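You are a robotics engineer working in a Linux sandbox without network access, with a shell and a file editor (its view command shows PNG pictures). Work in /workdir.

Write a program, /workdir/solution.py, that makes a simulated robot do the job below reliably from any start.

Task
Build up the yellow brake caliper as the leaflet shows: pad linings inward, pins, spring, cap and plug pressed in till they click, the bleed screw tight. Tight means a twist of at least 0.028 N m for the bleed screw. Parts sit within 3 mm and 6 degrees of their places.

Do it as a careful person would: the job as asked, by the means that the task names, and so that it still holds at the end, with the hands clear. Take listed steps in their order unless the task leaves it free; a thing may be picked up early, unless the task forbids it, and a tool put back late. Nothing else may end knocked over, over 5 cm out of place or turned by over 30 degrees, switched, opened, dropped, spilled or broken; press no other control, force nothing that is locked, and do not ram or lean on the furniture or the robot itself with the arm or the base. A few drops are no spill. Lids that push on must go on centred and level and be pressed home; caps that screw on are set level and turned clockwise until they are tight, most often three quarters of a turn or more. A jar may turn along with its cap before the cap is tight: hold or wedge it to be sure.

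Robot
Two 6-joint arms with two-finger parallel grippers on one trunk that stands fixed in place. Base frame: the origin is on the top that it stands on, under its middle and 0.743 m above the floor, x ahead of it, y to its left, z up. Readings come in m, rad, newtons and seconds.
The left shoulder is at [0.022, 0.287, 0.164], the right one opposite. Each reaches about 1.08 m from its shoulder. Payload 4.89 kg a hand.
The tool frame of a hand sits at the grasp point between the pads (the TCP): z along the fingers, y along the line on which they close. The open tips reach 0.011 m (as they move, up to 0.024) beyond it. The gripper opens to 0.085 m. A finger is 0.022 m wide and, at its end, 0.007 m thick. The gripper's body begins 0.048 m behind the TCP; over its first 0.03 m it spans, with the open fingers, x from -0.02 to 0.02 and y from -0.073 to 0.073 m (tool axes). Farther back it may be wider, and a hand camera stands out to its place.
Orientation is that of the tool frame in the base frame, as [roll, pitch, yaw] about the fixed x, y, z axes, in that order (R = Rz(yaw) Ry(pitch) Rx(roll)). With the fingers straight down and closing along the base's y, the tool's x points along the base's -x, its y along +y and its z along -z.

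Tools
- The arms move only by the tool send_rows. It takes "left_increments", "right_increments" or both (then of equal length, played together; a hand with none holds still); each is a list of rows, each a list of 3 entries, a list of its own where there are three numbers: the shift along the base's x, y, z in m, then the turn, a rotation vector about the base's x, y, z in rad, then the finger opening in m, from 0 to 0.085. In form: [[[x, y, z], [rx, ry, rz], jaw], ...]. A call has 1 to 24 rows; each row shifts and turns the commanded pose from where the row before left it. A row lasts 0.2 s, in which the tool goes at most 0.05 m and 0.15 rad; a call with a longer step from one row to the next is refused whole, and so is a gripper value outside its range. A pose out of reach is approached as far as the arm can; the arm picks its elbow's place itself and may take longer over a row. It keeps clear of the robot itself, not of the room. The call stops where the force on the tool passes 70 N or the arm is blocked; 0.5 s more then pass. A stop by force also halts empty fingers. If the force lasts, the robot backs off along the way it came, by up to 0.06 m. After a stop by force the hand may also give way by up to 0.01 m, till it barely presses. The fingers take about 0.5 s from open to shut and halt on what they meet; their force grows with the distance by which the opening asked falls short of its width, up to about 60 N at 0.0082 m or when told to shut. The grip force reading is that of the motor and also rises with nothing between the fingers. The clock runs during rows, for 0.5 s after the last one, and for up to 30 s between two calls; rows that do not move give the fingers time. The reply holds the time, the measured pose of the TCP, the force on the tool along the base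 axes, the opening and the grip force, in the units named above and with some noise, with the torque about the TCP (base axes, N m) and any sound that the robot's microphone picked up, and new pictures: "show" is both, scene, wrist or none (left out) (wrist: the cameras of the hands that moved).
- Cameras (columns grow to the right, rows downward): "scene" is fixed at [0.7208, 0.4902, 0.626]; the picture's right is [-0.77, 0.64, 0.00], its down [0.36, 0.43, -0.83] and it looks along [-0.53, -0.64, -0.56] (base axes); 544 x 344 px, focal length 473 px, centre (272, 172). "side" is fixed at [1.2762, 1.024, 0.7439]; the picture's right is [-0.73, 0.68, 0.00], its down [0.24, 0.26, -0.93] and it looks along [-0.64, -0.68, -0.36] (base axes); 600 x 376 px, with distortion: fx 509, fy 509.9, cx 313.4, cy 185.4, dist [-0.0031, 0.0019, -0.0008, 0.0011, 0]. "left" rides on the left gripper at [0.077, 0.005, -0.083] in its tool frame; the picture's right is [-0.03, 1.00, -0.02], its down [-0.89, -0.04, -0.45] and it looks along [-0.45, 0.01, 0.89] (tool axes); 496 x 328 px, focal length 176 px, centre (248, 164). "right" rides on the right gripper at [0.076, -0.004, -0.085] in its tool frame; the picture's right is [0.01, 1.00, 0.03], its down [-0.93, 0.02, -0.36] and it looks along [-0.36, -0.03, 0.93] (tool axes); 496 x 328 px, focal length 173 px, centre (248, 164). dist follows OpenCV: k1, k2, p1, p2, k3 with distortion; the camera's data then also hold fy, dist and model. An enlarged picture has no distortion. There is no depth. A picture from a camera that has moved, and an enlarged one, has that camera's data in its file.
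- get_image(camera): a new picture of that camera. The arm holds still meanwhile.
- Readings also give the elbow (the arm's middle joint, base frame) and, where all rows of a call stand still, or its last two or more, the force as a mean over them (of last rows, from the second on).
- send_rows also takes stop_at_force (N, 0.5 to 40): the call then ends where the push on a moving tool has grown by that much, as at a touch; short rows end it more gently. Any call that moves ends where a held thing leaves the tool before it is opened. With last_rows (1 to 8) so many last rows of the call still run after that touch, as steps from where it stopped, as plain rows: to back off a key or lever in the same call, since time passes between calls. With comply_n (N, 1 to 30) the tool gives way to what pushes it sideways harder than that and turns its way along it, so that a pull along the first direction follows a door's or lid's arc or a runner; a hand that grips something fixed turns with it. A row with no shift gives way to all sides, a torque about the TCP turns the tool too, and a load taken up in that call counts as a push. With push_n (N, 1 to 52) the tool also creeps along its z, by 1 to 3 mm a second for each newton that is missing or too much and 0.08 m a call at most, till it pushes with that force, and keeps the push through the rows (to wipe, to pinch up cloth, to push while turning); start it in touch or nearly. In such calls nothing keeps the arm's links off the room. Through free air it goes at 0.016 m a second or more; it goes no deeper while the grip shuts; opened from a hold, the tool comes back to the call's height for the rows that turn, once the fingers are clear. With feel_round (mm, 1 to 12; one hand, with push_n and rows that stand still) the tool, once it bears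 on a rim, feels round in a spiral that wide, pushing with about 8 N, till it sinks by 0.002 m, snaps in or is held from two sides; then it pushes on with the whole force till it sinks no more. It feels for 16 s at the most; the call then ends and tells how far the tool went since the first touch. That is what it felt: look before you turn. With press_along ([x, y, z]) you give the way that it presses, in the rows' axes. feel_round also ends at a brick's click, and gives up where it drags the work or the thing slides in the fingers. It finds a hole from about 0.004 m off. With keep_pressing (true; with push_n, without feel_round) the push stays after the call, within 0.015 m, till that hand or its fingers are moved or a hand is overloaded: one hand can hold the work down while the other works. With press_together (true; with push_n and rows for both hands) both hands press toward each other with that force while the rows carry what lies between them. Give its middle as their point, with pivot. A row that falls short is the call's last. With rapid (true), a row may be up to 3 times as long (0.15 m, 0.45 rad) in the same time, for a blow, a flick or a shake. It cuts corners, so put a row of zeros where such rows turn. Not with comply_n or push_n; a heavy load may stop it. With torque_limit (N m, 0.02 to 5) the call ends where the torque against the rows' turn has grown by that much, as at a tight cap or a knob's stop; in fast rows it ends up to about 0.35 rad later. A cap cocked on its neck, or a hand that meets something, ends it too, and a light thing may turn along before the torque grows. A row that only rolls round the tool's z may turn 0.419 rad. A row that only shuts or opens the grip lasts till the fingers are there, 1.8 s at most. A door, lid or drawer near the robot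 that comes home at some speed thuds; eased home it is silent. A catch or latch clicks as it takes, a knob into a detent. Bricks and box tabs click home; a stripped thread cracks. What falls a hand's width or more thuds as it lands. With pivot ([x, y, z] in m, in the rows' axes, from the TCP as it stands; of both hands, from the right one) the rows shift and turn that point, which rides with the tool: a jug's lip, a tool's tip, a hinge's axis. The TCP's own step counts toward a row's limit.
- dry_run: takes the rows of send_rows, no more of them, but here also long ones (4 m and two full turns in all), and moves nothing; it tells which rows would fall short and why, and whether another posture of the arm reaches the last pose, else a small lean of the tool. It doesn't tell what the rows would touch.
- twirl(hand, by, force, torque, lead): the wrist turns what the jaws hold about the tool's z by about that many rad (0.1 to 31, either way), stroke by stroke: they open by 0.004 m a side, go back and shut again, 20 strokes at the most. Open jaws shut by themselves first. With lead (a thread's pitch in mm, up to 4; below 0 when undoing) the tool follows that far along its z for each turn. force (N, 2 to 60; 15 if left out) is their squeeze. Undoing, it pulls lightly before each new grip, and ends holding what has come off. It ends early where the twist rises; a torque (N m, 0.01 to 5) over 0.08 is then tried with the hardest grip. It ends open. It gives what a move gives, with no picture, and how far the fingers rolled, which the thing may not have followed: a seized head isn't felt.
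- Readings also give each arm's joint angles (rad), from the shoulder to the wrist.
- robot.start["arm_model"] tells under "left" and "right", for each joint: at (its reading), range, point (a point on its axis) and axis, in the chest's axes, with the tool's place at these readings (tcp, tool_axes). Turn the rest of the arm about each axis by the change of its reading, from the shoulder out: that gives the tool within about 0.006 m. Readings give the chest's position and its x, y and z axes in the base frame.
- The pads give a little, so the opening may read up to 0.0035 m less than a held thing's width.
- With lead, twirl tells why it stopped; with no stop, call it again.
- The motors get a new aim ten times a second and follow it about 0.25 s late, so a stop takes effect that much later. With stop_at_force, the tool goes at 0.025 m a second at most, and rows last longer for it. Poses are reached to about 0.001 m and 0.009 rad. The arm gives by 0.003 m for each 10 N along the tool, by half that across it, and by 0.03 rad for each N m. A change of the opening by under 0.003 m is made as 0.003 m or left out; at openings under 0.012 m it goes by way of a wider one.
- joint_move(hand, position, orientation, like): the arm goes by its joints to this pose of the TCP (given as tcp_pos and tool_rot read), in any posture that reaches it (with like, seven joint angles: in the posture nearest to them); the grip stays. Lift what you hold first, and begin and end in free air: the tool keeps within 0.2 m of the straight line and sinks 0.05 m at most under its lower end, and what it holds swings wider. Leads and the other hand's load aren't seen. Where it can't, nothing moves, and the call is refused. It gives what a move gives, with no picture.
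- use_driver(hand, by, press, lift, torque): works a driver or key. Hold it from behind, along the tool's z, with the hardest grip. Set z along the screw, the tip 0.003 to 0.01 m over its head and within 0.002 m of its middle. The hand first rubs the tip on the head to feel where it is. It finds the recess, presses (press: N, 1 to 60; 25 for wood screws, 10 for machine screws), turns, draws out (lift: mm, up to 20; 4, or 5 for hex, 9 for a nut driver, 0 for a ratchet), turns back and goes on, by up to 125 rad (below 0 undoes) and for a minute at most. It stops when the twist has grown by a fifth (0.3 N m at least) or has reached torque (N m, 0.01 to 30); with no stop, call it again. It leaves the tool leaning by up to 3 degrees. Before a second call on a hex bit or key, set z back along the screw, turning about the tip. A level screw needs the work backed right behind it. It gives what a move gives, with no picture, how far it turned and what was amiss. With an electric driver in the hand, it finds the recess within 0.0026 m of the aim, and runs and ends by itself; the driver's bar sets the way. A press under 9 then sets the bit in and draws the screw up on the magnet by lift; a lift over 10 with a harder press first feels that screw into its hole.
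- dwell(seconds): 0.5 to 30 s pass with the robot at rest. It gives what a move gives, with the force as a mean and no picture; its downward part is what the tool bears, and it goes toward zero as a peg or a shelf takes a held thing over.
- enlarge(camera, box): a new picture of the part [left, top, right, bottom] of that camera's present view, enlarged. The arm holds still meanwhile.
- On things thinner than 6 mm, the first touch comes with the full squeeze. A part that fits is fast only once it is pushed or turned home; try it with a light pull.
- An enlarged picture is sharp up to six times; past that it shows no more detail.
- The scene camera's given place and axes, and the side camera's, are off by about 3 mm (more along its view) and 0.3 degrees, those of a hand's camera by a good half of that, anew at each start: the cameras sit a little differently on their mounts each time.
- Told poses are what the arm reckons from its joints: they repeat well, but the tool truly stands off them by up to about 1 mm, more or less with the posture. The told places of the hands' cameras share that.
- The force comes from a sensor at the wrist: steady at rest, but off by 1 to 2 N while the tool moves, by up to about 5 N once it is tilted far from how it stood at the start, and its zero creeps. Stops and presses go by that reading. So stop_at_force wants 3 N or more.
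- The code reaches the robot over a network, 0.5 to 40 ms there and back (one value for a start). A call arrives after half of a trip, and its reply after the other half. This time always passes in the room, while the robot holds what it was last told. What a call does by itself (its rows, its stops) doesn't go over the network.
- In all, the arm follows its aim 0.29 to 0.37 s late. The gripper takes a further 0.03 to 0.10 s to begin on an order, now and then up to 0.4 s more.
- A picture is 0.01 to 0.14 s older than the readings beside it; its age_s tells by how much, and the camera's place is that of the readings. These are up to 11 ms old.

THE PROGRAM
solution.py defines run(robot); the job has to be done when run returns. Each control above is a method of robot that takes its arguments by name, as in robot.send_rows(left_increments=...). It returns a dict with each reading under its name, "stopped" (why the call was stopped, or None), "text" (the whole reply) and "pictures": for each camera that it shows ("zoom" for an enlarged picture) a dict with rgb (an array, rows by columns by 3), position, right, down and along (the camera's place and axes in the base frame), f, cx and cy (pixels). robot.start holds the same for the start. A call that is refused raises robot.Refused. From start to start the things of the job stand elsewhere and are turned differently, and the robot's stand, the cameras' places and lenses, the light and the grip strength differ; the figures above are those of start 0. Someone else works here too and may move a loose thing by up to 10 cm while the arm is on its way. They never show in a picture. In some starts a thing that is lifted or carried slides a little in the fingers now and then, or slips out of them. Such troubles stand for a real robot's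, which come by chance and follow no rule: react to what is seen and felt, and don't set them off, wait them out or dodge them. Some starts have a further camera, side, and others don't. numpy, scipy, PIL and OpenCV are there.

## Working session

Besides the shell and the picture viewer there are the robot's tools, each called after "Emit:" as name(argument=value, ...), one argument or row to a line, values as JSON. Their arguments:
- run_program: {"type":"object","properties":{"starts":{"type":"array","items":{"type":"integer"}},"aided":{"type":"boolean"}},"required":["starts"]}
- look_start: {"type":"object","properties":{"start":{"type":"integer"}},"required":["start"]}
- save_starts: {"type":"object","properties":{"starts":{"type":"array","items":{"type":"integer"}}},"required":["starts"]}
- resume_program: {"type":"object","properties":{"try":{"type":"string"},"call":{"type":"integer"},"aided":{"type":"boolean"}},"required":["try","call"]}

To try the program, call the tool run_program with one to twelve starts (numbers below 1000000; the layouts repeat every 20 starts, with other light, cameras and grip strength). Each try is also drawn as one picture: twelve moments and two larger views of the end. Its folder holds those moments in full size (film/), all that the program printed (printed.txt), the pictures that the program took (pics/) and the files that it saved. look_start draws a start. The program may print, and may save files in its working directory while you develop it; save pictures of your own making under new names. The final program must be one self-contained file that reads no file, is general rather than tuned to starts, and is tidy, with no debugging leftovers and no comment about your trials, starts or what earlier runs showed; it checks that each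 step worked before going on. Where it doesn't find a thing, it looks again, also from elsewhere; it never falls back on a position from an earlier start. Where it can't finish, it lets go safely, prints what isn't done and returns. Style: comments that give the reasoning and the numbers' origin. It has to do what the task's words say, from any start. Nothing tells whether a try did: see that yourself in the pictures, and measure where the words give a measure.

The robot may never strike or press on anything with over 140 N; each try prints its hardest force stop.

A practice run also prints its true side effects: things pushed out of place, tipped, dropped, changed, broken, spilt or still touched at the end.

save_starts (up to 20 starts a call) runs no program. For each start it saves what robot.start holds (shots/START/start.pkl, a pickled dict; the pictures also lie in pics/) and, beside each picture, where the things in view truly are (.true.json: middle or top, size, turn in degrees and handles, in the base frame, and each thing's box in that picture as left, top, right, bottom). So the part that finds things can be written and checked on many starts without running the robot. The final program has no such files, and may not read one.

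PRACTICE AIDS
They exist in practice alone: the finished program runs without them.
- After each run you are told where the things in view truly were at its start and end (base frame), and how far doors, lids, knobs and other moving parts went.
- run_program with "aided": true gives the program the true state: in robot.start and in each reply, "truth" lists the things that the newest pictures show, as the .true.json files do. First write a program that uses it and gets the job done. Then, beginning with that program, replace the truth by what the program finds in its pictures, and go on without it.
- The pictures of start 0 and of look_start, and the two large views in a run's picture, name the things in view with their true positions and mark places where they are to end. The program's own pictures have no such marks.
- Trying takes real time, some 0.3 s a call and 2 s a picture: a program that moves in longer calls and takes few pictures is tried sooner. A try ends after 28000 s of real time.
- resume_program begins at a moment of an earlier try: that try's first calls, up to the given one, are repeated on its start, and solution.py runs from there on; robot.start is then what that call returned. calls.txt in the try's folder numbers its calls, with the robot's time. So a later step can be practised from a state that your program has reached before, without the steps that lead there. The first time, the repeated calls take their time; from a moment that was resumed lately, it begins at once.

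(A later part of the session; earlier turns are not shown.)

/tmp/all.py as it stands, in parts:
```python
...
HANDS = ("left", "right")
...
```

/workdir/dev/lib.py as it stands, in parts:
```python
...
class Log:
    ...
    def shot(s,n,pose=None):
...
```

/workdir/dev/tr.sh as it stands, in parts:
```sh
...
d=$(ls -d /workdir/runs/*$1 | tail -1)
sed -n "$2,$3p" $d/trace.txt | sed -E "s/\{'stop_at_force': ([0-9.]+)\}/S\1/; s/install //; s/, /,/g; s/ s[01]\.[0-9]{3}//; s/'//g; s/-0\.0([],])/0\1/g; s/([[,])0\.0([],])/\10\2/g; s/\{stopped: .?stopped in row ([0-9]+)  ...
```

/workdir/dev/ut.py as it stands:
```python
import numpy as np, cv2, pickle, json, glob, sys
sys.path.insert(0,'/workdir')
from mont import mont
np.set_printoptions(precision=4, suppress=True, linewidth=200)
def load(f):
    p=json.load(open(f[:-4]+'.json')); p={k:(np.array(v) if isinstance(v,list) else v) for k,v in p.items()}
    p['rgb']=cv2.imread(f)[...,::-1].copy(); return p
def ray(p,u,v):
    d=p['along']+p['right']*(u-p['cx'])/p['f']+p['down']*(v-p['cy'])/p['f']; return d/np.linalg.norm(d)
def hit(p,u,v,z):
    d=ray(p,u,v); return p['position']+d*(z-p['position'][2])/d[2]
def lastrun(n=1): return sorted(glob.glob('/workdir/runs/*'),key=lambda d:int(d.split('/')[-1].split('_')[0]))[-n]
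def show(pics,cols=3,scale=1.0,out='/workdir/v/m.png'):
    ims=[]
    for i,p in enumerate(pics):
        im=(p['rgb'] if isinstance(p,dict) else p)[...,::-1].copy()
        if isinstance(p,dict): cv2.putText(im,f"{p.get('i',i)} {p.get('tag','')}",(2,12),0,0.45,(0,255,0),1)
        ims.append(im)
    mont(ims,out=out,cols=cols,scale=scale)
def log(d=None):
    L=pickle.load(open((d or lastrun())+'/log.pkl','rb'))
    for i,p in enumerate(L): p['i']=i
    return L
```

Emit:
run_program(
  starts=[61,62,65,67,68,69,71,72],
)

```text
start 61: the program ran to its end; ended at 1530 s after 1372 calls; force stops 0; side effects: bc pin0 was dropped, not set down; picture: runs/044_start61/film.png
truly, at the start (base frame, m): caliper pad middle [0.505, -0.252, 0.044], turned 100.0 degrees; caliper pad middle [0.437, -0.264, 0.044], turned 100.0 degrees; pad pin middle [0.455, 0.154, 0.026], turned 91.0 degrees; pad pin middle [0.455, 0.203, 0.026], turned 91.0 degrees; pad spring middle [0.358, -0.312, 0.007], turned 87.0 degrees; bleed screw middle [0.404, 0.251, 0.018], turned 59.0 degrees; dust cap middle [0.471, 0.238, 0.021], turned 76.0 degrees; inlet plug middle [0.403, 0.3, 0.015], turned -172.0 degrees; small parts block middle [0.448, 0.227, 0.01], turned 91.0 degrees; pad rack middle [0.471, -0.258, 0.008], turned 100.0 degrees; leaflet middle [0.209, 0.017, 0.129], turned 96.0 degrees
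truly, at the end (base frame, m): caliper pad middle [0.484, -0.054, 0.064], turned 97.0 degrees; caliper pad middle [0.521, -0.049, 0.064], turned -83.0 degrees; pad pin middle [0.492, 0.131, 0.016], turned 91.0 degrees; pad pin middle [0.506, -0.028, 0.092], turned 97.0 degrees; pad spring middle [0.502, -0.052, 0.102], turned 97.0 degrees; bleed screw middle [0.404, 0.251, 0.018], turned 59.0 degrees; dust cap middle [0.471, 0.238, 0.021], turned 76.0 degrees; inlet plug middle [0.403, 0.3, 0.015], turned -172.0 degrees
back pad: DROP 2/10 [ 0.512 -0.257  0.174]
first pin: DROP 4/14 [0.528 0.124 0.187]
first pin: stopped in row 13 (right hand): the held thing left the tool; the commanded pose is now the measured one
first pin: it is no longer where it was seen
first pin: it is no longer where it was seen
first pin: it is no longer where it was seen
first pin: it is no longer where it was seen
first pin: neither hand has room to take it
FAILED the first pin is not in after 7 attempts
spring: DROP 2/13 [ 0.353 -0.315  0.143]
real 2486 s, cpu 694, 691 pictures, 280 MB

start 62: the program ran to its end; ended at 4346 s after 2545 calls; force stops 0; side effects: bc pin0 on the floor; bc pad0 was dropped, not set down; picture: runs/044_start62/film.png
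truly, at the start (base frame, m): caliper pad middle [0.452, -0.355, 0.044], turned 127.0 degrees; caliper pad middle [0.399, -0.395, 0.044], turned 127.0 degrees; pad pin middle [0.564, 0.041, 0.026], turned 125.0 degrees; pad pin middle [0.537, 0.08, 0.026], turned 125.0 degrees; pad spring middle [0.376, -0.259, 0.008], turned 113.0 degrees; bleed screw middle [0.47, 0.092, 0.019], turned 55.0 degrees; dust cap middle [0.506, 0.131, 0.021], turned 46.0 degrees; inlet plug middle [0.443, 0.131, 0.016], turned 153.0 degrees; pad rack middle [0.426, -0.375, 0.009], turned 127.0 degrees; small parts block middle [0.519, 0.097, 0.011], turned 125.0 degrees; leaflet middle [0.175, -0.053, 0.12], turned 88.0 degrees
truly, at the end (base frame, m): caliper pad middle [0.53, -0.272, 0.007], turned 111.0 degrees; caliper pad middle [0.487, -0.152, 0.063], turned -88.0 degrees; pad pin middle [0.792, -0.129, -0.741], turned -66.0 degrees; pad pin middle [0.475, -0.175, 0.09], turned 91.0 degrees; pad spring middle [0.396, -0.25, 0.011], turned 119.0 degrees; bleed screw middle [0.47, 0.092, 0.019], turned 55.0 degrees; dust cap middle [0.506, 0.131, 0.021], turned 46.0 degrees; inlet plug middle [0.443, 0.131, 0.016], turned 153.0 degrees
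back pad: DROP 4/12 [ 0.443 -0.328  0.234]
back pad: neither hand has room to take it
back pad: neither hand has room to take it
back pad: neither hand has room to take it
back pad: neither hand has room to take it
back pad: neither hand has room to take it
back pad: neither hand has room to take it
FAILED the back pad is not in after 7 attempts
first pin: DROP 7/11 [ 0.615 -0.086  0.141]
second pin: it is no longer where it was seen
second pin: neither hand has room to take it
second pin: neither hand has room to take it
second pin: neither hand has room to take it
second pin: neither hand has room to take it
second pin: it was not found
second pin: it is no longer where it was seen
FAILED the second pin is not in after 7 attempts
spring: DROP 2/9 [ 0.378 -0.253  0.143]
spring: it is no longer where it was seen
spring: it is no longer where it was seen
spring: it is no longer where it was seen
spring: it was not found
spring: it was not found
spring: it was not found
FAILED the spring is not in after 7 attempts
real 6958 s, cpu 2931, 1469 pictures, 353 MB

start 65: the program ran to its end; ended at 479 s after 441 calls; force stops 0; side effects: none; picture: runs/044_start65/film.png
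truly, at the start (base frame, m): caliper pad middle [0.513, -0.416, 0.045], turned 80.0 degrees; caliper pad middle [0.446, -0.405, 0.045], turned 80.0 degrees; pad pin middle [0.531, 0.084, 0.027], turned 91.0 degrees; pad pin middle [0.529, 0.132, 0.027], turned 91.0 degrees; pad spring middle [0.346, -0.381, 0.009], turned 85.0 degrees; bleed screw middle [0.478, 0.18, 0.019], turned 103.0 degrees; dust cap middle [0.562, 0.166, 0.022], turned -71.0 degrees; inlet plug middle [0.477, 0.228, 0.017], turned -113.0 degrees; pad rack middle [0.479, -0.41, 0.01], turned 80.0 degrees; leaflet middle [0.284, 0.026, 0.12], turned 77.0 degrees; small parts block middle [0.523, 0.156, 0.012], turned 91.0 degrees
truly, at the end (base frame, m): caliper pad middle [0.468, -0.128, 0.065], turned 86.0 degrees; caliper pad middle [0.507, -0.13, 0.065], turned -94.0 degrees; pad pin middle [0.495, -0.106, 0.093], turned 87.0 degrees; pad pin middle [0.492, -0.153, 0.093], turned 86.0 degrees; pad spring middle [0.488, -0.129, 0.102], turned 86.0 degrees; bleed screw middle [0.478, 0.18, 0.019], turned 103.0 degrees; dust cap middle [0.562, 0.166, 0.022], turned -71.0 degrees; inlet plug middle [0.477, 0.228, 0.017], turned -113.0 degrees
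back pad: DROP 1/12 [ 0.507 -0.42   0.154]
first pin: DROP 5/15 [0.668 0.02  0.104]
second pin: it is no longer where it was seen
spring: DROP 1/13 [ 0.344 -0.387  0.11 ]
real 763 s, cpu 158, 177 pictures, 227 MB

start 67: the program ran to its end; ended at 925 s after 573 calls; force stops 0; side effects: none; picture: runs/044_start67/film.png
truly, at the start (base frame, m): caliper pad middle [0.51, -0.217, 0.042], turned 116.0 degrees; caliper pad middle [0.449, -0.247, 0.042], turned 116.0 degrees; pad pin middle [0.307, 0.134, 0.024], turned 126.0 degrees; pad pin middle [0.279, 0.173, 0.024], turned 126.0 degrees; pad spring middle [0.312, -0.215, 0.005], turned 114.0 degrees; bleed screw middle [0.21, 0.183, 0.016], turned -77.0 degrees; dust cap middle [0.265, 0.249, 0.019], turned -33.0 degrees; inlet plug middle [0.181, 0.222, 0.013], turned -127.0 degrees; pad rack middle [0.48, -0.232, 0.006], turned 116.0 degrees; leaflet middle [0.178, -0.265, 0.121], turned 125.0 degrees; small parts block middle [0.259, 0.189, 0.008], turned 126.0 degrees
truly, at the end (base frame, m): caliper pad middle [0.469, -0.123, -0.001], turned 99.0 degrees; caliper pad middle [0.357, -0.017, 0.061], turned -49.0 degrees; pad pin middle [0.362, -0.042, 0.089], turned 128.0 degrees; pad pin middle [0.332, -0.007, 0.089], turned 131.0 degrees; pad spring middle [0.343, -0.029, 0.099], turned -50.0 degrees; bleed screw middle [0.21, 0.183, 0.016], turned -76.0 degrees; dust cap middle [0.265, 0.249, 0.019], turned -33.0 degrees; inlet plug middle [0.181, 0.222, 0.013], turned -127.0 degrees
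back pad: DROP 5/11 [ 0.428 -0.139  0.189]
back pad: it is no longer where it was seen
back pad: neither hand has room to take it
back pad: it is no longer where it was seen
back pad: it is no longer where it was seen
back pad: neither hand has room to take it
back pad: neither hand has room to take it
FAILED the back pad is not in after 7 attempts
first pin: DROP 1/13 [0.372 0.158 0.085]
first pin: the fingers missed it
spring: DROP 4/10 [ 0.315 -0.184  0.174]
real 1756 s, cpu 532, 234 pictures, 233 MB

start 68: the program ran to its end; ended at 3924 s after 2349 calls; force stops 0; side effects: bc pin0 on the floor; picture: runs/044_start68/film.png
truly, at the start (base frame, m): caliper pad middle [0.505, -0.363, 0.05], turned 139.0 degrees; caliper pad middle [0.46, -0.415, 0.05], turned 139.0 degrees; pad pin middle [0.516, 0.032, 0.032], turned 74.0 degrees; pad pin middle [0.529, 0.08, 0.032], turned 74.0 degrees; pad spring middle [0.301, -0.373, 0.013], turned 84.0 degrees; bleed screw middle [0.494, 0.141, 0.024], turned 89.0 degrees; dust cap middle [0.578, 0.101, 0.026], turned -30.0 degrees; inlet plug middle [0.507, 0.189, 0.021], turned 172.0 degrees; leaflet middle [0.279, -0.018, 0.141], turned 84.0 degrees; small parts block middle [0.53, 0.105, 0.016], turned 74.0 degrees; pad rack middle [0.483, -0.389, 0.014], turned 139.0 degrees
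truly, at the end (base frame, m): caliper pad middle [0.524, -0.291, 0.007], turned 139.0 degrees; caliper pad middle [0.512, -0.155, 0.07], turned -95.0 degrees; pad pin middle [1.45, 0.052, -0.737], turned -31.0 degrees; pad pin middle [0.501, -0.131, 0.098], turned 85.0 degrees; pad spring middle [0.424, -0.384, 0.03], turned 104.0 degrees; bleed screw middle [0.494, 0.141, 0.024], turned 89.0 degrees; dust cap middle [0.578, 0.101, 0.026], turned -30.0 degrees; inlet plug middle [0.507, 0.189, 0.021], turned 172.0 degrees
back pad: DROP 3/10 [ 0.497 -0.34   0.188]
back pad: it is no longer where it was seen
back pad: it is no longer where it was seen
back pad: neither hand has room to take it
back pad: it is no longer where it was seen
back pad: it is no longer where it was seen
back pad: neither hand has room to take it
FAILED the back pad is not in after 7 attempts
first pin: DROP 8/13 [ 0.615 -0.12   0.194]
first pin: neither hand has room to take it
first pin: neither hand has room to take it
first pin: it was not found
first pin: the fingers met something on their way down
first pin: it is no longer where it was seen
first pin: neither hand has room to take it
FAILED the first pin is not in after 7 attempts
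spring: DROP 2/13 [ 0.306 -0.379  0.151]
spring: neither hand has room to take it
spring: neither hand has room to take it
spring: it was not found
spring: neither hand has room to take it
spring: it was not found
spring: it was not found
FAILED the spring is not in after 7 attempts
real 6258 s, cpu 2458, 1206 pictures, 332 MB

start 69: the program ran to its end; ended at 3961 s after 1926 calls; force stops 1, the hardest at 70 N; side effects: none; picture: runs/044_start69/film.png
truly, at the start (base frame, m): caliper pad middle [0.43, -0.36, 0.05], turned -109.0 degrees; caliper pad middle [0.374, -0.32, 0.05], turned -110.0 degrees; pad pin middle [0.418, 0.061, 0.032], turned 73.0 degrees; pad pin middle [0.432, 0.107, 0.032], turned 73.0 degrees; pad spring middle [0.269, -0.348, 0.013], turned 77.0 degrees; bleed screw middle [0.399, 0.168, 0.024], turned -125.0 degrees; dust cap middle [0.466, 0.173, 0.026], turned -142.0 degrees; inlet plug middle [0.414, 0.215, 0.021], turned -49.0 degrees; pad rack middle [0.399, -0.35, 0.014], turned 71.0 degrees; leaflet middle [0.189, -0.033, 0.133], turned 92.0 degrees; small parts block middle [0.434, 0.132, 0.016], turned 73.0 degrees
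truly, at the end (base frame, m): caliper pad middle [0.456, -0.299, 0.022], turned 73.0 degrees; caliper pad middle [0.467, -0.159, 0.069], turned -92.0 degrees; pad pin middle [0.548, -0.123, 0.008], turned 42.0 degrees; pad pin middle [0.454, -0.136, 0.097], turned 88.0 degrees; pad spring middle [0.37, -0.284, 0.023], turned 75.0 degrees; bleed screw middle [0.399, 0.168, 0.024], turned -125.0 degrees; dust cap middle [0.466, 0.173, 0.026], turned -142.0 degrees; inlet plug middle [0.414, 0.215, 0.021], turned -49.0 degrees
back pad: DROP 13/30 [ 0.45  -0.286  0.298]
back pad: the fingers missed it
back pad: it is no longer where it was seen
back pad: neither hand has room to take it
back pad: neither hand has room to take it
back pad: it was not found
back pad: it was not found
FAILED the back pad is not in after 7 attempts
first pin: DROP 8/14 [ 0.54  -0.102  0.194]
first pin: it is no longer where it was seen
first pin: it is no longer where it was seen
first pin: stopped in row 24 (left hand): the held thing left the tool; the commanded pose is now the measured one
first pin: neither hand has room to take it
FAILED the first pin is not in after 7 attempts
spring: DROP 6/12 [ 0.342 -0.286  0.184]
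spring: it was not found
spring: it was not found
spring: it was not found
spring: neither hand has room to take it
spring: stopped in row 20 (left hand): the force on the tool passed its limit at 70 N (the readings are from after the stop); the commanded pose is now the measured one
spring: it was not found
FAILED the spring is not in after 7 attempts
real 6509 s, cpu 2745, 951 pictures, 327 MB

start 71: the program ran to its end; ended at 3448 s after 1511 calls; force stops 0; side effects: none; picture: runs/044_start71/film.png
truly, at the start (base frame, m): caliper pad middle [0.529, -0.451, 0.046], turned 70.0 degrees; caliper pad middle [0.466, -0.428, 0.046], turned 70.0 degrees; pad pin middle [0.588, 0.034, 0.028], turned 95.0 degrees; pad pin middle [0.584, 0.082, 0.028], turned 95.0 degrees; pad spring middle [0.237, -0.337, 0.01], turned 58.0 degrees; bleed screw middle [0.532, 0.125, 0.021], turned -14.0 degrees; dust cap middle [0.584, 0.119, 0.023], turned 30.0 degrees; inlet plug middle [0.528, 0.172, 0.018], turned 32.0 degrees; small parts block middle [0.577, 0.105, 0.013], turned 95.0 degrees; leaflet middle [0.293, -0.021, 0.131], turned 82.0 degrees; pad rack middle [0.497, -0.439, 0.011], turned 70.0 degrees
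truly, at the end (base frame, m): caliper pad middle [0.505, -0.159, 0.065], turned -96.0 degrees; caliper pad middle [0.467, -0.156, 0.065], turned 84.0 degrees; pad pin middle [0.495, -0.135, 0.092], turned 84.0 degrees; pad pin middle [0.49, -0.181, 0.092], turned -96.0 degrees; pad spring middle [0.242, -0.276, 0.008], turned 57.0 degrees; bleed screw middle [0.532, 0.125, 0.021], turned -14.0 degrees; dust cap middle [0.584, 0.119, 0.023], turned 30.0 degrees; inlet plug middle [0.528, 0.172, 0.018], turned 32.0 degrees
back pad: DROP 2/12 [ 0.455 -0.428  0.174]
first pin: DROP 1/12 [0.626 0.083 0.11 ]
spring: DROP 8/18 [ 0.326 -0.303  0.24 ]
spring: neither hand has room to take it
spring: neither hand has room to take it
spring: stopped in row 4 (right hand): the held thing left the tool; the commanded pose is now the measured one
spring: neither hand has room to take it
spring: neither hand has room to take it
spring: it was not found
FAILED the spring is not in after 7 attempts
real 5663 s, cpu 2241, 654 pictures, 285 MB

start 72: the program ran to its end; ended at 392 s after 341 calls; force stops 0; side effects: none; picture: runs/044_start72/film.png
truly, at the start (base frame, m): caliper pad middle [0.526, -0.31, 0.046], turned 82.0 degrees; caliper pad middle [0.459, -0.301, 0.046], turned 82.0 degrees; pad pin middle [0.496, 0.098, 0.029], turned 117.0 degrees; pad pin middle [0.474, 0.14, 0.029], turned 117.0 degrees; pad spring middle [0.332, -0.318, 0.01], turned 81.0 degrees; bleed screw middle [0.409, 0.16, 0.021], turned 135.0 degrees; dust cap middle [0.47, 0.167, 0.023], turned -22.0 degrees; inlet plug middle [0.386, 0.203, 0.018], turned 63.0 degrees; small parts block middle [0.458, 0.159, 0.013], turned 117.0 degrees; pad rack middle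 [0.493, -0.306, 0.011], turned 82.0 degrees; leaflet middle [0.182, -0.029, 0.127], turned 103.0 degrees
truly, at the end (base frame, m): caliper pad middle [0.493, -0.087, 0.065], turned -84.0 degrees; caliper pad middle [0.455, -0.091, 0.065], turned 97.0 degrees; pad pin middle [0.482, -0.111, 0.093], turned 97.0 degrees; pad pin middle [0.477, -0.065, 0.093], turned 96.0 degrees; pad spring middle [0.473, -0.089, 0.103], turned 96.0 degrees; bleed screw middle [0.408, 0.161, 0.021], turned 135.0 degrees; dust cap middle [0.469, 0.168, 0.023], turned -22.0 degrees; inlet plug middle [0.386, 0.203, 0.018], turned 63.0 degrees
back pad: DROP 3/10 [ 0.458 -0.275  0.183]
first pin: DROP 3/13 [0.541 0.115 0.19 ]
spring: it is no longer where it was seen
spring: DROP 2/10 [ 0.354 -0.236  0.145]
real 545 s, cpu 100, 109 pictures, 221 MB
```

```bash
cd /workdir; for s in 62 67 68 69; do echo == $s; grep -E "(FALLEN|PLAN|PRINT) back" runs/044_start$s/trace.txt | sed -E "s/, /,/g; s/ s[01]\.[0-9]{3}//; s/back pad//" | cut -c1-130; done
```

```text
== 62
  12.3 PLAN  left   lean 0 cost 0.12 short 0.000 [[0.95,0.86,0.09,0.03],[0.78,0.67,0.11,-0.77]]
  60.7 PRINT : DROP 4/12 [ 0.443 -0.328  0.234]
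  90.5 FALLEN  [563.8,-259.0,9.3] [95.6,-7.2,110.9] m0.97 fit 126
  90.5 PRINT : neither hand has room to take it
 111.0 FALLEN  [563.6,-259.0,9.4] [95.6,-7.3,110.9] m0.96 fit 201
 111.0 PRINT : neither hand has room to take it
 146.1 FALLEN  [563.7,-259.2,9.5] [94.7,-7.3,111.0] m0.82 fit 312
 146.1 PRINT : neither hand has room to take it
 184.2 FALLEN  [563.6,-259.2,9.3] [95.7,-7.5,110.9] m0.70 fit 423
 184.2 PRINT : neither hand has room to take it
 221.6 FALLEN  [563.7,-259.0,9.4] [95.7,-7.4,110.8] m0.59 fit 534
 258.7 FALLEN  [401.0,-218.1,-3.4] [120.2,-6.4,-89.3] m0.19 fit 645
 294.3 FALLEN  [427.3,-375.9,84.3] [53.5,-1.6,127.0] m0.29 fit 756
 331.3 FALLEN  [696.2,236.6,3.4] [90.6,-14.1,-178.9] m0.22 fit 888
 382.8 FALLEN  [89.3,355.1,7.2] [90.0,0.0,-89.9] m0.00 fit 914
 401.2 PRINT : neither hand has room to take it
 435.4 FALLEN  [470.3,-215.8,0.9] [98.5,6.5,91.6] m0.38 fit 1030
 468.8 FALLEN  [563.6,-259.5,9.7] [95.7,-7.4,110.8] m0.50 fit 1141
 496.2 FALLEN  [563.6,-259.1,9.5] [95.8,-7.6,110.8] m0.50 fit 1252
 551.6 FALLEN  [88.2,359.2,5.0] [81.2,-0.8,-89.8] m0.61 fit 1322
 620.5 FALLEN  [434.1,-252.7,1.6] [85.7,-1.2,1.2] m0.16 fit 1433
 625.1 PRINT : neither hand has room to take it
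== 67
  11.7 PLAN  left   lean 0 cost 0.00 short 0.000 [[0.79,0.77,0.09,-0.33],[0.8,0.52,0.11,-0.07]]
  57.9 PRINT : DROP 5/11 [ 0.428 -0.139  0.189]
  60.2 PLAN  left   lean 0 cost 0.00 short 0.000 [[0.78,0.77,0.09,2.75],[0.8,0.52,0.1,-0.07]]
  67.6 PRINT : it is no longer where it was seen
  78.1 FALLEN  [504.9,-117.7,3.6] [90.0,-0.1,99.6] m0.92 fit 109
  78.1 PRINT : neither hand has room to take it
  84.7 PLAN  left   lean 0 cost 0.00 short 0.000 [[0.79,0.78,0.08,-0.36],[0.8,0.52,0.1,-0.07]]
  90.3 PRINT : it is no longer where it was seen
  92.2 PLAN  left   lean 0 cost 0.12 short 0.000 [[0.8,0.77,0.09,-0.36],[0.8,0.52,0.11,-0.07]]
  94.7 PRINT : it is no longer where it was seen
 106.0 FALLEN  [504.8,-117.7,3.6] [90.0,0.0,99.5] m0.79 fit 186
 106.0 PRINT : neither hand has room to take it
 129.6 FALLEN  [504.8,-117.7,3.6] [90.0,0.0,99.4] m0.77 fit 261
 129.6 PRINT : neither hand has room to take it
== 68
  11.0 PLAN  right   lean 0 cost 0.00 short 0.000 [[-0.19,0.42,0.1,0.53],[0.3,0.47,0.12,1.95]]
  58.4 PRINT : DROP 3/10 [ 0.497 -0.34   0.188]
  59.9 PLAN  right   lean 0 cost 0.00 short 0.000 [[-0.16,0.41,0.1,-2.58],[0.3,0.47,0.12,-1.18]]
  66.2 PRINT : it is no longer where it was seen
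  67.8 PLAN  left   lean 0 cost 0.12 short 0.000 [[0.91,0.89,0.1,0.18],[0.75,0.69,0.12,-0.9]]
  92.3 PRINT : it is no longer where it was seen
 111.0 FALLEN  [548.0,-262.9,12.9] [90.0,-0.0,138.1] m0.69 fit 119
 111.0 PRINT : neither hand has room to take it
 118.7 PLAN  right   lean 0 cost 0.00 short 0.000 [[-0.17,0.44,0.1,0.55],[0.3,0.47,0.12,-1.18]]
 123.8 PRINT : it is no longer where it was seen
 125.5 PLAN  right   lean 0 cost 0.00 short 0.000 [[-0.17,0.42,0.1,0.54],[0.3,0.47,0.12,1.96]]
 127.5 PRINT : it is no longer where it was seen
 146.0 FALLEN  [549.0,-262.5,14.4] [87.9,0.3,138.9] m0.58 fit 208
 184.9 FALLEN  [-127.6,52.3,13.3] [90.0,0.0,-161.0] m0.00 fit 268
 225.0 FALLEN  [547.3,-263.3,13.3] [89.9,-0.0,138.5] m0.61 fit 379
 243.3 FALLEN  [238.8,-361.3,19.6] [80.8,-0.4,-96.0] m0.22 fit 466
 282.3 FALLEN  [478.7,-422.1,3.9] [95.8,0.5,49.2] m0.11 fit 577
 314.0 FALLEN  [517.6,-431.4,10.4] [96.8,0.5,48.9] m0.38 fit 688
 362.3 FALLEN  [496.5,-88.3,9.7] [87.1,4.5,-95.8] m0.35 fit 820
 380.0 FALLEN  [548.3,-263.4,12.5] [89.9,-0.0,138.1] m0.58 fit 896
 417.5 FALLEN  [548.1,-263.5,12.6] [89.9,-0.0,138.0] m0.60 fit 1002
 441.2 FALLEN  [501.2,-350.1,98.4] [16.1,-4.6,-42.2] m0.24 fit 1113
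 471.9 FALLEN  [343.0,169.9,38.1] [37.6,-1.6,-96.2] m0.06 fit 1219
 499.9 FALLEN  [547.9,168.5,13.0] [91.9,-2.9,-105.2] m0.26 fit 1316
 499.9 PRINT : neither hand has room to take it
== 69
  11.8 PLAN  right   lean 0 cost 0.22 short 0.000 [[-0.19,0.36,0.1,-1.42],[0.31,0.42,0.12,1.92]]
  71.1 PRINT : DROP 13/30 [ 0.45  -0.286  0.298]
  73.9 PLAN  right   lean 0 cost 0.22 short 0.000 [[-0.18,0.35,0.09,-1.4],[0.34,0.43,0.11,-1.2]]
  86.4 PRINT : the fingers missed it
 133.4 FALLEN  [416.7,-376.0,24.0] [90.0,-0.0,70.3] m0.00 fit 114
 139.0 PLAN  left   lean 0 cost 0.22 short 0.000 [[0.97,0.84,0.09,-0.95],[0.8,0.66,0.11,-0.8]]
 146.7 PRINT : it is no longer where it was seen
 182.5 FALLEN  [390.3,-344.7,8.0] [91.8,-0.4,-109.8] m0.23 fit 232
 188.6 PRINT : neither hand has room to take it
 234.8 FALLEN  [394.6,-327.0,18.7] [106.1,-0.5,160.1] m0.49 fit 348
 273.6 FALLEN  [467.7,-262.2,10.6] [112.5,-1.5,161.1] m0.34 fit 459
 316.1 FALLEN  [122.6,395.0,13.3] [81.3,-0.3,-179.8] m0.53 fit 517
 336.6 FALLEN  [402.3,216.8,73.1] [-0.0,-0.0,-106.5] m0.09 fit 626
 364.6 FALLEN  [413.5,78.0,78.5] [34.1,0.0,163.0] m0.15 fit 733
 393.7 FALLEN  [521.1,-96.3,79.1] [-0.0,-0.0,-92.3] m0.11 fit 840
 425.4 FALLEN  [413.5,-64.5,-15.6] [142.5,-6.3,178.0] m0.17 fit 946
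 462.6 FALLEN  [450.0,-92.2,3.8] [91.6,-0.3,-92.3] m0.32 fit 1070
 484.0 FALLEN  [209.2,144.0,-8.3] [100.7,-0.3,-88.3] m0.24 fit 1165
 484.0 PRINT : neither hand has room to take it
 550.4 FALLEN  [422.3,-285.3,30.2] [85.3,-22.5,-107.9] m0.33 fit 1276
 593.8 FALLEN  [386.6,-331.2,38.5] [86.4,-0.9,160.0] m0.40 fit 1387
 637.2 FALLEN  [391.2,-331.7,24.6] [90.0,-0.0,159.5] m0.39 fit 1498
 656.7 FALLEN  [522.4,172.9,19.7] [73.2,-9.6,75.3] m0.17 fit 1581
 667.3 FALLEN  [450.1,-95.9,23.7] [75.0,0.1,-92.3] m0.30 fit 1644
 701.2 FALLEN  [449.6,-95.5,-2.6] [98.7,4.6,87.0] m0.22 fit 1751
 736.9 FALLEN  [448.6,-93.9,13.2] [83.2,0.2,-92.3] m0.31 fit 1858
 774.1 FALLEN  [412.5,-340.6,13.6] [98.9,-2.9,69.8] m0.37 fit 1964
 819.9 FALLEN  [418.4,-284.1,12.8] [80.3,11.1,-115.7] m0.31 fit 2088
 853.6 FALLEN  [348.9,-348.6,24.6] [90.0,0.0,-109.8] m0.39 fit 2194
 893.8 FALLEN  [421.7,-288.7,13.6] [109.5,-20.1,-108.2] m0.29 fit 2288
 913.0 FALLEN  [276.0,143.3,14.3] [77.6,-0.1,91.9] m0.15 fit 2359
 913.0 PRINT : it was not found
 973.9 FALLEN  [422.9,-283.1,27.4] [79.5,-26.9,-107.1] m0.35 fit 2470
1015.9 FALLEN  [386.8,-331.6,40.0] [87.0,2.1,159.6] m0.41 fit 2581
1057.6 FALLEN  [400.3,-372.3,3.0] [96.1,0.3,70.0] m0.24 fit 2692
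1079.7 FALLEN  [521.8,172.1,17.9] [86.0,-0.3,72.8] m0.14 fit 2787
1089.9 FALLEN  [448.1,-118.4,14.5] [80.3,6.1,-92.1] m0.14 fit 2850
1121.1 FALLEN  [379.1,-89.1,12.6] [88.6,-20.7,-91.6] m0.22 fit 2957
1157.0 FALLEN  [448.7,-93.9,12.9] [83.7,0.2,-92.3] m0.31 fit 3064
1198.5 FALLEN  [412.7,-340.7,15.0] [98.4,-3.3,69.8] m0.36 fit 3170
1244.5 FALLEN  [418.3,-283.8,11.6] [81.6,11.2,-115.8] m0.37 fit 3294
1275.3 FALLEN  [352.5,-354.1,29.6] [59.2,-5.5,-108.4] m0.36 fit 3400
1322.3 FALLEN  [422.2,-285.8,29.1] [87.3,-22.1,-107.4] m0.31 fit 3506
1351.6 FALLEN  [245.1,107.2,12.6] [90.0,0.0,2.0] m0.35 fit 3613
1351.6 PRINT : it was not found
```

```bash
cd /workdir; cat src/d_arm.py; sed -n '1,/^def leaflet_shape/p' src/c_models.py
```

```text
# ---------------------------------------------------------------------------------------------
# The arms as strings of balls. Lengths are from the robot's arm model, girths from pictures with
# some 15 mm added; the left arm is the mirror image of the right one.
# ---------------------------------------------------------------------------------------------

SHOULDER = np.array([0.06, -0.42, 0.164])
FOOT_HALF = 0.1  # of the square plate under it
UPPER_ARM, FOREARM, WRIST_SIDE, WRIST_LINK, TOOL_LENGTH = 0.425, 0.392, 0.134, 0.1, 0.242
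MIRROR = {"right": np.array([1, 1, 1]), "left": np.array([1, -1, 1])}
# Swing, lift, elbow and roll, each a little short of its stop.
LOWEST, HIGHEST = np.array([-2.9, -1.6, 0.15, -2.98]), np.array([2.9, 1.9, 2.77, 2.98])


def string(start, end, radius):
    """Balls (x, y, z, radius) that overlap along a line."""
    count = 2 + int(norm(np.subtract(end, start)) / (0.6 * radius))
    return np.column_stack([np.linspace(start, end, count), np.full(count, radius)])


# The mast between the arms, as the robot's own guard has it: foot, leaning pole and head.
MAST = np.vstack([string(0.02 * Z, 0.04 * Z, 0.05), string(0.08 * Z, (-0.17, 0, 0.8), 0.039),
                  [(-0.12, 0, 0.85, 0.11)]])


@functools.lru_cache(maxsize=None)
def hand_balls(gap):
    """In the tool frame: the camera with its bracket and the gripper's body, then the fingers."""
    half, tip = gap / MM / 2, finger_reach(gap) / MM
    body = [(85, 0, -97, 28), (55, 0, -120, 20), (-20, 0, -115, 20), (0, 0, -100, 38)]
    finger = [(0, 30, -75, 28), (0, 46 + half / 5, -55, 20), (0, half + 22, tip - 60, 18),
              (0, half + 12, tip - 40, 14), (0, half + 7, tip - 25, 10)]
    finger += [(x * side, half + y, tip - z, radius) for side in (-1, 1)
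               for x, y, z, radius in ((4, 7, 12, 7), (6, 3.3, 4, 3.5))]
    return MM * np.array(body + finger + [(x, -y, z, radius) for x, y, z, radius in finger])


class Posture:
    """How an arm stands, elbow up, with its tool at a pose. reached is False where it cannot."""

    def __init__(self, hand, tool):
        self.hand, self.tool = hand, tool
        mirror = MIRROR[hand]
        across, along = tool.R[:, 0] * mirror, tool.R[:, 2] * mirror
        wrist = tool.p * mirror - TOOL_LENGTH * along - SHOULDER
        spread = math.hypot(wrist[0], wrist[1])
        self.swing = math.atan2(wrist[1], wrist[0]) - math.asin(min(1, WRIST_SIDE / (spread + 1e-9)))
        ahead = np.array([math.cos(self.swing), math.sin(self.swing), 0])
        aside = np.array([-ahead[1], ahead[0], 0])
        link = unit(np.cross(along, aside))
        self.roll = math.atan2(np.cross(across, link) @ along, -link @ across)
        far = wrist - WRIST_LINK * link - WRIST_SIDE * aside
        bend = (far @ far - UPPER_ARM ** 2 - FOREARM ** 2) / (2 * UPPER_ARM * FOREARM)
        self.bend = bend = math.acos(min(1, max(-1, bend)))
        lift = math.atan2(far @ ahead, far[2]) - math.atan2(
            FOREARM * math.sin(bend), UPPER_ARM + FOREARM * math.cos(bend))
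        angles = np.array([self.swing, lift, bend, self.roll])
        self.reached = (spread > WRIST_SIDE + 0.02 and abs(along @ aside) < 0.95
                        and bool(np.all((angles > LOWEST) & (angles < HIGHEST))))
        up = math.sin(lift) * ahead + math.cos(lift) * Z
        self.limbs = [[(-0.13 * Z, ZERO, 0.07), (-0.124 * Z, -0.124 * Z, 0.097)],
                      [(0.138 * aside - 0.017 * up, 0.138 * aside + 0.43 * up, 0.075)],
                      [(UPPER_ARM * up + 0.02 * aside, far, 0.056), (far, far + WRIST_SIDE * aside, 0.05)],
                      [(wrist - 0.115 * link, wrist, 0.05), (wrist - 0.015 * along, wrist + 0.11 * along, 0.045)]]

    def arm(self):
        """Four groups of balls: foot and shoulder, upper arm, forearm, wrist."""
        return [(np.vstack([string(*limb) for limb in group]) + (*SHOULDER, 0)) * (*MIRROR[self.hand], 1)
                for group in self.limbs]

    def carried(self, balls):
        """Balls given in the tool frame, in the base frame."""
        return np.column_stack([self.tool.out(balls[:, :3]), balls[:, 3]])


def held_out(hand, swing, reach, height, roll):
    """The pose of a tool that points down, from its arm's swing and roll and its reach and height."""
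    p = SHOULDER * (1, 1, 0) + turn(swing * Z) @ (reach, WRIST_SIDE, height)
    return Pose(p * MIRROR[hand], pointing_down((swing + math.pi - roll) * MIRROR[hand][1]))


def bearings(hand, tool):
    """The inverse of held_out; a tool that leans is taken as if it were set upright."""
    x, y, _ = tool.p * MIRROR[hand] - SHOULDER
    reach = math.sqrt(max(x * x + y * y - WRIST_SIDE ** 2, 1e-4))
    swing = math.atan2(y, x) - math.atan2(WRIST_SIDE, reach)
    yaw = math.atan2(tool.R[1, 0] + tool.R[0, 1], tool.R[0, 0] - tool.R[1, 1])
    roll = Posture(hand, tool).roll
    return np.array([swing, reach, tool.p[2], roll + wrap(swing + math.pi - yaw * MIRROR[hand][1] - roll)])


def gaps_between(balls, others):
    """For each ball, the free distance to the nearest of the others."""
    return (cdist(balls[:, :3], others[:, :3]) - others[:, 3]).min(1) - balls[:, 3]


# All measures below are in mm at size 1 and were taken from calibrated close-up pictures. The
# caliper, its parts and their holders share one size factor, which is measured at run time.

# Caliper: origin on the bench under its middle, x along the disc, y the way that the pins go in.
BOSS_X, BOSS_Y, BOSS_TOP = 53.45, 43.95, 100.8
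PIN_X, PIN_Z, WASHER_Y = 22.95, 95.15, -40.05
WALL_Y, DISC_Y, BRIDGE_TOP = 26.5, 10.7, 91.5


def caliper_shape():
    def wall(inset, top):
        return mirrored([(66.7 - inset / 2, top), (69.7 - inset, top - 3 + inset / 2),
                         (69.7 - inset, 45.4), (46.9 - inset / 2, 23.4 + inset)])

    arc = [(130 * math.sin(a), 130 * math.cos(a) - 57.55) for a in np.linspace(-0.32, 0.32, 13)]
    solids = [prism(arc + mirrored([(40, 24)]), (-DISC_Y, DISC_Y)),
              box((-100.25, 100.25), (-71.7, 71.7), (0, 6))]
    blinds = [box((-45, 45), (-30, 30), (23, 32)), box((-88, 88), (-11, 11), (6, 45))]
    loops = []
    for side in (-1, 1):
        boss, washer = (side * BOSS_X, BOSS_Y, 0), (side * PIN_X, 0, PIN_Z)
        bridge = [(39.5, BRIDGE_TOP), (63, BRIDGE_TOP), (68.7, 85.8), (68.7, 76), (37, 76), (37, 86)]
        solids += [
            turned(boss, 2, [(70, 9.3), (BOSS_TOP, 9.3)]),
            turned(washer, 1, [(-38.4, 6.8), (WASHER_Y, 6.8)]),
            prism([(side * x, z) for x, z in bridge], (-32.5, 32.5)),
            np.vstack([prism(wall(0, 78.8), [side * 26.6]), prism(wall(2, 79.15), [side * 53.45]),
                       prism(wall(0, 81.15), [side * 29.5, side * 51.45])]),
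            turned((0, 0, 53.5), 1, [(side * 45, 24.8), (side * 58.2, 24.8), (side * 62.1, 21)])]
        blinds.append(box((side * 36.9, side * 69), (-30, 30), (29, 77)))
        loops += [(circle((side * BOSS_X, BOSS_Y, BOSS_TOP), 2, 4.9), Z),
                  (circle((side * PIN_X, WASHER_Y, PIN_Z), 1, 4.25), -Y)]
        loops += [(circle((0, side * WALL_Y, 53.5), 1, r), -side * Y) for r in (20.4, 12.75)]
        for end in (-1, 1):
            lug_ys = (end * WALL_Y, end * 38.3)
            solids += [
                np.vstack([turned(washer, 1, [(y, 7) for y in lug_ys]),
                           box((side * PIN_X - 7, side * PIN_X + 7), lug_ys, [77])]),
                turned((side * 57.4, 0, 62.45), 1, [(end * 53, 7.15), (end * 56.7, 7.15)], 12)[1::2]]
            loops.append((circle((side * 90.2, end * 61.1, 7), 2, 7.8), Z))
    return Shape(solids, loops, blinds)


# Pad: origin at the top of the back plate, in the middle; the lining faces -y.
PAD_HEIGHT, PLATE_HALF, LINING_Y = 71.6, 2.36, -11.9


def pad_shape():
    plate = mirrored([(32.3, -PAD_HEIGHT), (35.85, -68), (35.85, -24.2), (31.55, -5.2), (26.85, 0)])
    lining = [(0.9, -71), (29.7, -71), (31.8, -69), (31.8, -32.8), (22.3, -29.5), (0.9, -27.1)]
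    return Shape([prism(plate, (-PLATE_HALF, PLATE_HALF))] +
                 [prism([(side * x, z) for x, z in lining], (LINING_Y, -PLATE_HALF))
                  for side in (-1, 1)])


# Rack and block: origin on the bench under the middle. The places on them are those of the parts'
# own origins.
RACK_SLOT_Y, RACK_FLOOR = 33.4, 12.3
BLOCK_TOP, CRADLE_XS, CRADLE_Y, CRADLE_Z = 18.5, (-71.25, -23.35), -40.55, 31.35


def rack_shape():
    rails = [box((-42.8, 42.8), (slot * RACK_SLOT_Y + side * 8.7, slot * RACK_SLOT_Y + side * 15.7),
                 (11, 27.6)) for slot in (-1, 1) for side in (-1, 1)]
    return Shape([box((-52.55, 52.55), (-62.15, 62.15), (0, RACK_FLOOR))] + rails)


def block_shape():
    posts = [box((x + side * 3.4, x + side * 10.1), (end * 20.3, end * 27.4), (17, 31.95))
             for x in CRADLE_XS for side in (-1, 1) for end in (-1, 1)]
    return Shape([box((-100.2, 100.2), (-71.25, 71.25), (0, BLOCK_TOP))] + posts)


# Spring: origin under its middle, level with its feet; x along it. Only the upper face shines,
# so the sheet is drawn thinner than it is.
SPRING_HEIGHT = 26.2


def spring_shape():
    half = [(7.35, SPRING_HEIGHT), (9.15, 9.9), (30.9, 9.9), (38.4, 1.3), (48.1, 1.3)]
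    line = np.array([(-x, z) for x, z in half[::-1]] + half)
    strips = [(a, b, unit(b - a)[::-1] * (0.2, -0.2)) for a, b in zip(line, line[1:])]
    return Shape([prism([a, b, b + under, a + under], (-10.55, 10.55)) for a, b, under in strips])


def leaflet_shape():
```

```bash
cd /workdir; for s in 61 69; do echo == $s; grep -E "(FALLEN|PLAN|PRINT) first" runs/044_start$s/trace.txt | grep -v "m0\.[0-3]" | sed -E "s/, /,/g; s/ s[01]\.[0-9]{3}//; s/first pin//" | cut -c1-110 | head -24; done;  for s in 62 68 69 71; do echo == $s; grep -E "(FALLEN|PLAN|PRINT) spring" runs/044_start$s/trace.txt | awk 'NR<5 || !/m0\.[0-3]/' | sed -E "s/, /,/g; s/ s[01]\.[0-9]{3}//; s/spring//" | cut -c1-110 | head -11; done
```

```text
== 61
 127.7 PLAN  right   lean 0 cost 0.00 short 0.000 [[0.73,0.71,0.04,0.73],[0.39,0.59,0.11,0.27]]
 150.2 PRINT : DROP 4/14 [0.528 0.124 0.187]
 234.3 FALLEN  [435.7,-221.2,22.5] [0.0,-0.0,-79.9] m0.50 fit 305
 383.4 PLAN  right   lean 0 cost 0.22 short 0.000 [[0.19,0.41,0.04,-1.56],[0.39,0.59,0.11,0.27]]
 400.2 PRINT : stopped in row 13 (right hand): the held thing left the tool; the commanded pose is now the mea
 434.8 FALLEN  [519.9,138.0,2.7] [0.1,-8.2,90.3] m0.40 fit 666
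 494.0 FALLEN  [283.1,224.7,0.1] [-0.0,1.6,-83.2] m0.43 fit 764
 530.4 FALLEN  [512.6,-190.1,31.6] [-0.4,0.4,-88.5] m0.56 fit 825
 543.9 FALLEN  [546.8,-180.7,12.2] [0.0,1.6,-88.6] m0.47 fit 856
 559.8 FALLEN  [457.2,126.7,14.7] [0.7,-0.1,1.2] m0.54 fit 890
 574.1 FALLEN  [521.8,139.2,2.7] [-0.0,1.6,91.1] m0.41 fit 924
 609.5 FALLEN  [514.4,-186.6,28.4] [0.0,1.6,-89.0] m0.44 fit 1020
 646.1 PLAN  right   lean 0 cost 0.00 short 0.000 [[0.81,0.65,0.04,-2.36],[0.39,0.59,0.11,0.27]]
 650.5 PRINT : it is no longer where it was seen
 664.1 FALLEN  [455.2,125.7,19.7] [-0.0,1.6,1.1] m0.46 fit 1100
 682.0 FALLEN  [538.6,-173.4,30.6] [0.4,17.4,-86.6] m0.45 fit 1166
 697.6 FALLEN  [458.3,130.9,18.6] [-0.0,1.6,4.5] m0.40 fit 1200
 707.4 FALLEN  [525.7,-189.9,33.7] [-0.9,23.7,-89.5] m0.42 fit 1214
 764.5 FALLEN  [513.1,-178.6,34.3] [0.3,2.9,-89.2] m0.60 fit 1300
 777.1 FALLEN  [552.2,-176.9,12.0] [-0.0,1.6,-88.7] m0.56 fit 1331
 807.9 FALLEN  [457.9,132.1,30.2] [0.9,19.6,-1.8] m0.41 fit 1399
 914.2 PLAN  right   lean 3 cost 0.00 short 0.000 [[0.25,0.5,0.05,-1.34],[0.39,0.59,0.11,0.27]]
 923.0 PRINT : it is no longer where it was seen
 936.5 FALLEN  [587.4,-179.5,12.1] [0.0,1.6,-88.1] m0.49 fit 1618
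== 69
1388.7 PLAN  left   lean 0 cost 0.22 short 0.000 [[0.5,0.53,0.05,0.2],[0.77,0.73,0.11,0.73]]
1416.9 PRINT : DROP 8/14 [ 0.54  -0.102  0.194]
1434.5 FALLEN  [571.9,-6.7,3.0] [0.7,2.5,96.6] m0.69 fit 3699
1434.5 PLAN  left  REST lean 3 cost 0.40 short 0.000 [[0.51,0.66,0.03,-0.95],[0.47,0.6,0.03,-2.67]]
1489.6 FALLEN  [541.0,29.1,4.8] [1.1,4.4,1.2] m0.66 fit 3724
1489.6 PLAN  left  REST lean 4 cost 0.40 short 0.000 [[0.47,0.6,0.03,-2.65],[0.47,0.6,0.03,-2.67]]
1527.3 PLAN  right   lean 0 cost 0.22 short 0.000 [[0.83,0.62,0.05,-2.01],[0.22,0.48,0.11,0.26]]
1538.2 PRINT : it is no longer where it was seen
1555.2 PLAN  right   lean 0 cost 0.22 short 0.000 [[0.83,0.61,0.05,-2.0],[0.22,0.48,0.11,0.26]]
1559.0 PRINT : it is no longer where it was seen
1586.5 FALLEN  [540.9,31.0,4.0] [-0.0,1.6,0.1] m0.69 fit 3829
1586.5 PLAN  left   lean 2 cost 1.68 short 0.047 [[0.44,0.63,0.02,-2.7],[0.76,0.74,0.12,0.72]]
1612.9 PRINT : stopped in row 24 (left hand): the held thing left the tool; the commanded pose is now the meas
1696.9 FALLEN  [430.8,-320.6,16.5] [-1.1,0.7,-109.6] m0.51 fit 4059
1706.1 FALLEN  [429.0,-321.8,38.9] [3.7,13.6,-105.5] m0.67 fit 4094
1706.1 PRINT : neither hand has room to take it
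== 62
1953.0 PLAN  left   lean 0 cost 0.00 short 0.000 [[0.95,0.74,0.03,1.36],[0.76,0.69,0.12,0.78]]
1976.8 PRINT : DROP 2/9 [ 0.378 -0.253  0.143]
2009.7 FALLEN  [445.7,-259.9,12.4] [102.2,2.1,-179.2] m0.16 fit 4610
2023.0 FALLEN  [-64.8,-18.2,6.0] [90.0,0.0,71.3] m0.00 fit 4634
2060.3 FALLEN  [386.4,-256.0,2.0] [55.9,-0.3,118.9] m0.54 fit 4745
2328.7 PLAN  left  REST lean 56 cost 1.33 short 0.003 [[0.93,0.74,0.03,1.43],[0.63,0.49,0.02,0.63]]
2341.2 PRINT : it is no longer where it was seen
2375.8 FALLEN  [382.9,-256.9,3.9] [69.8,-1.3,118.8] m0.52 fit 5657
2533.5 FALLEN  [386.4,-255.6,2.9] [55.6,-0.7,119.3] m0.49 fit 6055
2775.8 PLAN  left  REST lean 70 cost 1.33 short 0.003 [[0.92,0.74,0.03,-1.72],[0.63,0.49,0.02,-2.51]]
2783.7 PRINT : it is no longer where it was seen
== 68
2006.3 PLAN  left   lean 0 cost 0.12 short 0.000 [[1.11,0.82,0.04,1.0],[0.74,0.71,0.13,0.65]]
2029.4 PRINT : DROP 2/13 [ 0.306 -0.379  0.151]
2054.1 FALLEN  [315.0,-241.5,35.0] [-169.0,16.7,-2.4] m0.28 fit 4139
2093.1 FALLEN  [147.1,334.8,-3.5] [-14.1,10.5,-92.2] m0.15 fit 4233
2275.8 FALLEN  [422.5,-388.1,19.7] [-11.2,-18.7,-76.4] m0.82 fit 4659
2275.8 PRINT : neither hand has room to take it
2525.9 FALLEN  [423.2,-387.9,18.6] [11.0,18.6,103.7] m0.78 fit 5192
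2525.9 PRINT : neither hand has room to take it
2935.4 PRINT : it was not found
3104.4 FALLEN  [422.4,-388.0,18.8] [11.2,18.8,103.7] m0.65 fit 6578
3104.4 PRINT : neither hand has room to take it
== 69
1754.4 PLAN  left   lean 0 cost 0.00 short 0.000 [[1.14,0.78,0.04,0.92],[0.79,0.68,0.13,0.75]]
1780.3 PRINT : DROP 6/12 [ 0.342 -0.286  0.184]
1809.7 FALLEN  [274.3,-137.4,11.0] [-158.5,-0.1,-88.3] m0.12 fit 4271
1829.9 FALLEN  [375.2,-314.0,38.9] [-155.4,-1.6,-20.8] m0.13 fit 4353
2143.8 PRINT : it was not found
2560.6 PRINT : it was not found
3047.7 PRINT : it was not found
3133.7 FALLEN  [356.7,-280.4,22.9] [88.8,7.2,74.7] m0.43 fit 7658
3165.2 FALLEN  [356.6,-280.3,23.0] [88.8,6.7,74.6] m0.49 fit 7765
3269.5 FALLEN  [356.5,-280.5,22.9] [89.2,6.9,74.7] m0.47 fit 8069
3410.9 PRINT : neither hand has room to take it
== 71
 228.0 PLAN  left   lean 0 cost 0.22 short 0.000 [[1.16,0.77,0.04,0.61],[0.74,0.71,0.13,0.63]]
 269.1 PRINT : DROP 8/18 [ 0.326 -0.303  0.24 ]
 311.1 FALLEN  [320.5,-230.3,27.0] [176.4,-15.9,172.7] m0.51 fit 346
 323.6 FALLEN  [-24.7,-2.4,8.3] [90.0,-0.0,-57.5] m0.00 fit 406
 809.2 PRINT : neither hand has room to take it
1246.9 FALLEN  [251.3,-283.5,3.3] [78.7,-5.3,-121.6] m0.49 fit 2381
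1382.5 PRINT : neither hand has room to take it
1432.3 FALLEN  [253.0,-282.8,8.5] [90.0,0.0,-122.5] m0.53 fit 2807
1512.8 FALLEN  [-7.3,-22.8,6.8] [101.0,12.4,-14.3] m0.46 fit 3019
1799.6 PRINT : stopped in row 4 (right hand): the held thing left the tool; the commanded pose is now the meas
1843.0 FALLEN  [253.0,-283.0,8.2] [90.1,0.0,-122.6] m0.52 fit 3784
```

```bash
cd /workdir/dev; cat > t43.py <<'EOF'
from lib import *
import sys
ims=[]
for s,t in ((61,150.2),(61,400.2),(69,71.1),(69,1612.9),(62,1976.8),(68,2029.4),(69,1780.3),(71,269.1)):
    L=Log(f'044_start{s}')
    ns=[n for n,q in enumerate(L.S) if q['read']['clock']>t+0.1 and q['cam'] in HANDS]
    n=ns[0]; im=cv2.resize(L.shot(n).rgb,(480,317)); cv2.putText(im,f'{s} n{n} t{L.S[n]["read"]["clock"]:.0f}',(2,14),0,0.5,(255,0,255),1); ims.append(im)
show(ims,4)
EOF
python t43.py; awk '$1>=150 && $1<=384' ../runs/044_start61/trace.txt | grep -E "FALLEN|look_at|follow" | sed -E "s/, /,/g; s/ s[01]\.[0-9]{3}//; s/F \[.*//" | cut -c1-120 | head -20
```

```text
 151.9  fit#127 follow BLOCK [448.2,226.9,-5.4] [0.0,0.0,90.8] d[-0.2,-0.0,0.2] m0.66 n429 ['ri57']
 164.6 FALLEN first pin [453.8,127.6,7.1] [0.1,-6.6,0.3] m0.26 fit 160
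 167.3  fit#161 follow BLOCK [448.2,227.0,-5.2] [0.0,0.0,90.8] d[-0.0,0.1,0.2] m0.75 n483 ['ri66']
 180.4 FALLEN first pin [429.1,46.5,-1.8] [0.1,-0.4,6.9] m0.28 fit 194
 186.1  fit#195 follow RACK [471.1,-258.3,-5.4] [-0.0,-0.0,-79.9] d[-0.7,-0.3,-0.0] m0.62 n173 ['ri78']
 194.7 FALLEN first pin [525.8,-298.8,5.6] [0.0,2.4,-168.4] m0.11 fit 225
 209.7 FALLEN first pin [751.6,-373.3,-0.2] [0.0,1.6,-88.2] m0.20 fit 255
 213.9  fit#256 follow RACK [471.5,-258.7,-5.3] [-0.0,-0.0,-79.9] d[0.4,-0.4,0.0] m0.92 n559 ['ri94']
 220.5 FALLEN first pin [523.1,-205.6,12.5] [0.0,1.6,-79.6] m0.39 fit 274
 223.0  fit#275 follow RACK [471.2,-258.4,-5.3] [-0.0,-0.0,-80.0] d[-0.3,0.4,-0.0] m0.95 n561 ['ri99']
 234.3 FALLEN first pin [435.7,-221.2,22.5] [0.0,-0.0,-79.9] m0.50 fit 305
 239.0  fit#306 follow BLOCK [448.5,226.8,-5.1] [0.0,0.0,91.0] d[0.3,-0.2,0.1] m0.76 n447 ['ri107']
 252.8 FALLEN first pin [457.3,130.8,19.4] [-0.0,1.6,1.6] m0.37 fit 339
 255.5  fit#340 follow BLOCK [448.6,226.9,-5.2] [0.0,0.0,90.9] d[0.1,0.1,-0.1] m0.71 n471 ['ri116']
 268.1 FALLEN first pin [512.5,128.4,19.6] [0.0,1.6,-178.1] m0.37 fit 373
 286.4 FALLEN first pin [422.9,22.2,-4.1] [1.4,-14.8,-87.6] m0.11 fit 403
 306.7 FALLEN first pin [512.4,-193.2,7.4] [1.3,0.2,-169.9] m0.34 fit 468
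 344.2 FALLEN first pin [348.5,-350.2,-2.3] [0.6,-0.5,87.4] m0.26 fit 496
 361.7 FALLEN first pin [454.2,-318.9,12.5] [0.0,1.6,10.2] m0.27 fit 526
 369.3  fit#527 follow BLOCK [448.2,226.8,-5.3] [0.0,0.0,90.9] d[-0.4,-0.1,-0.0] m0.74 n227 ['ri163']
```

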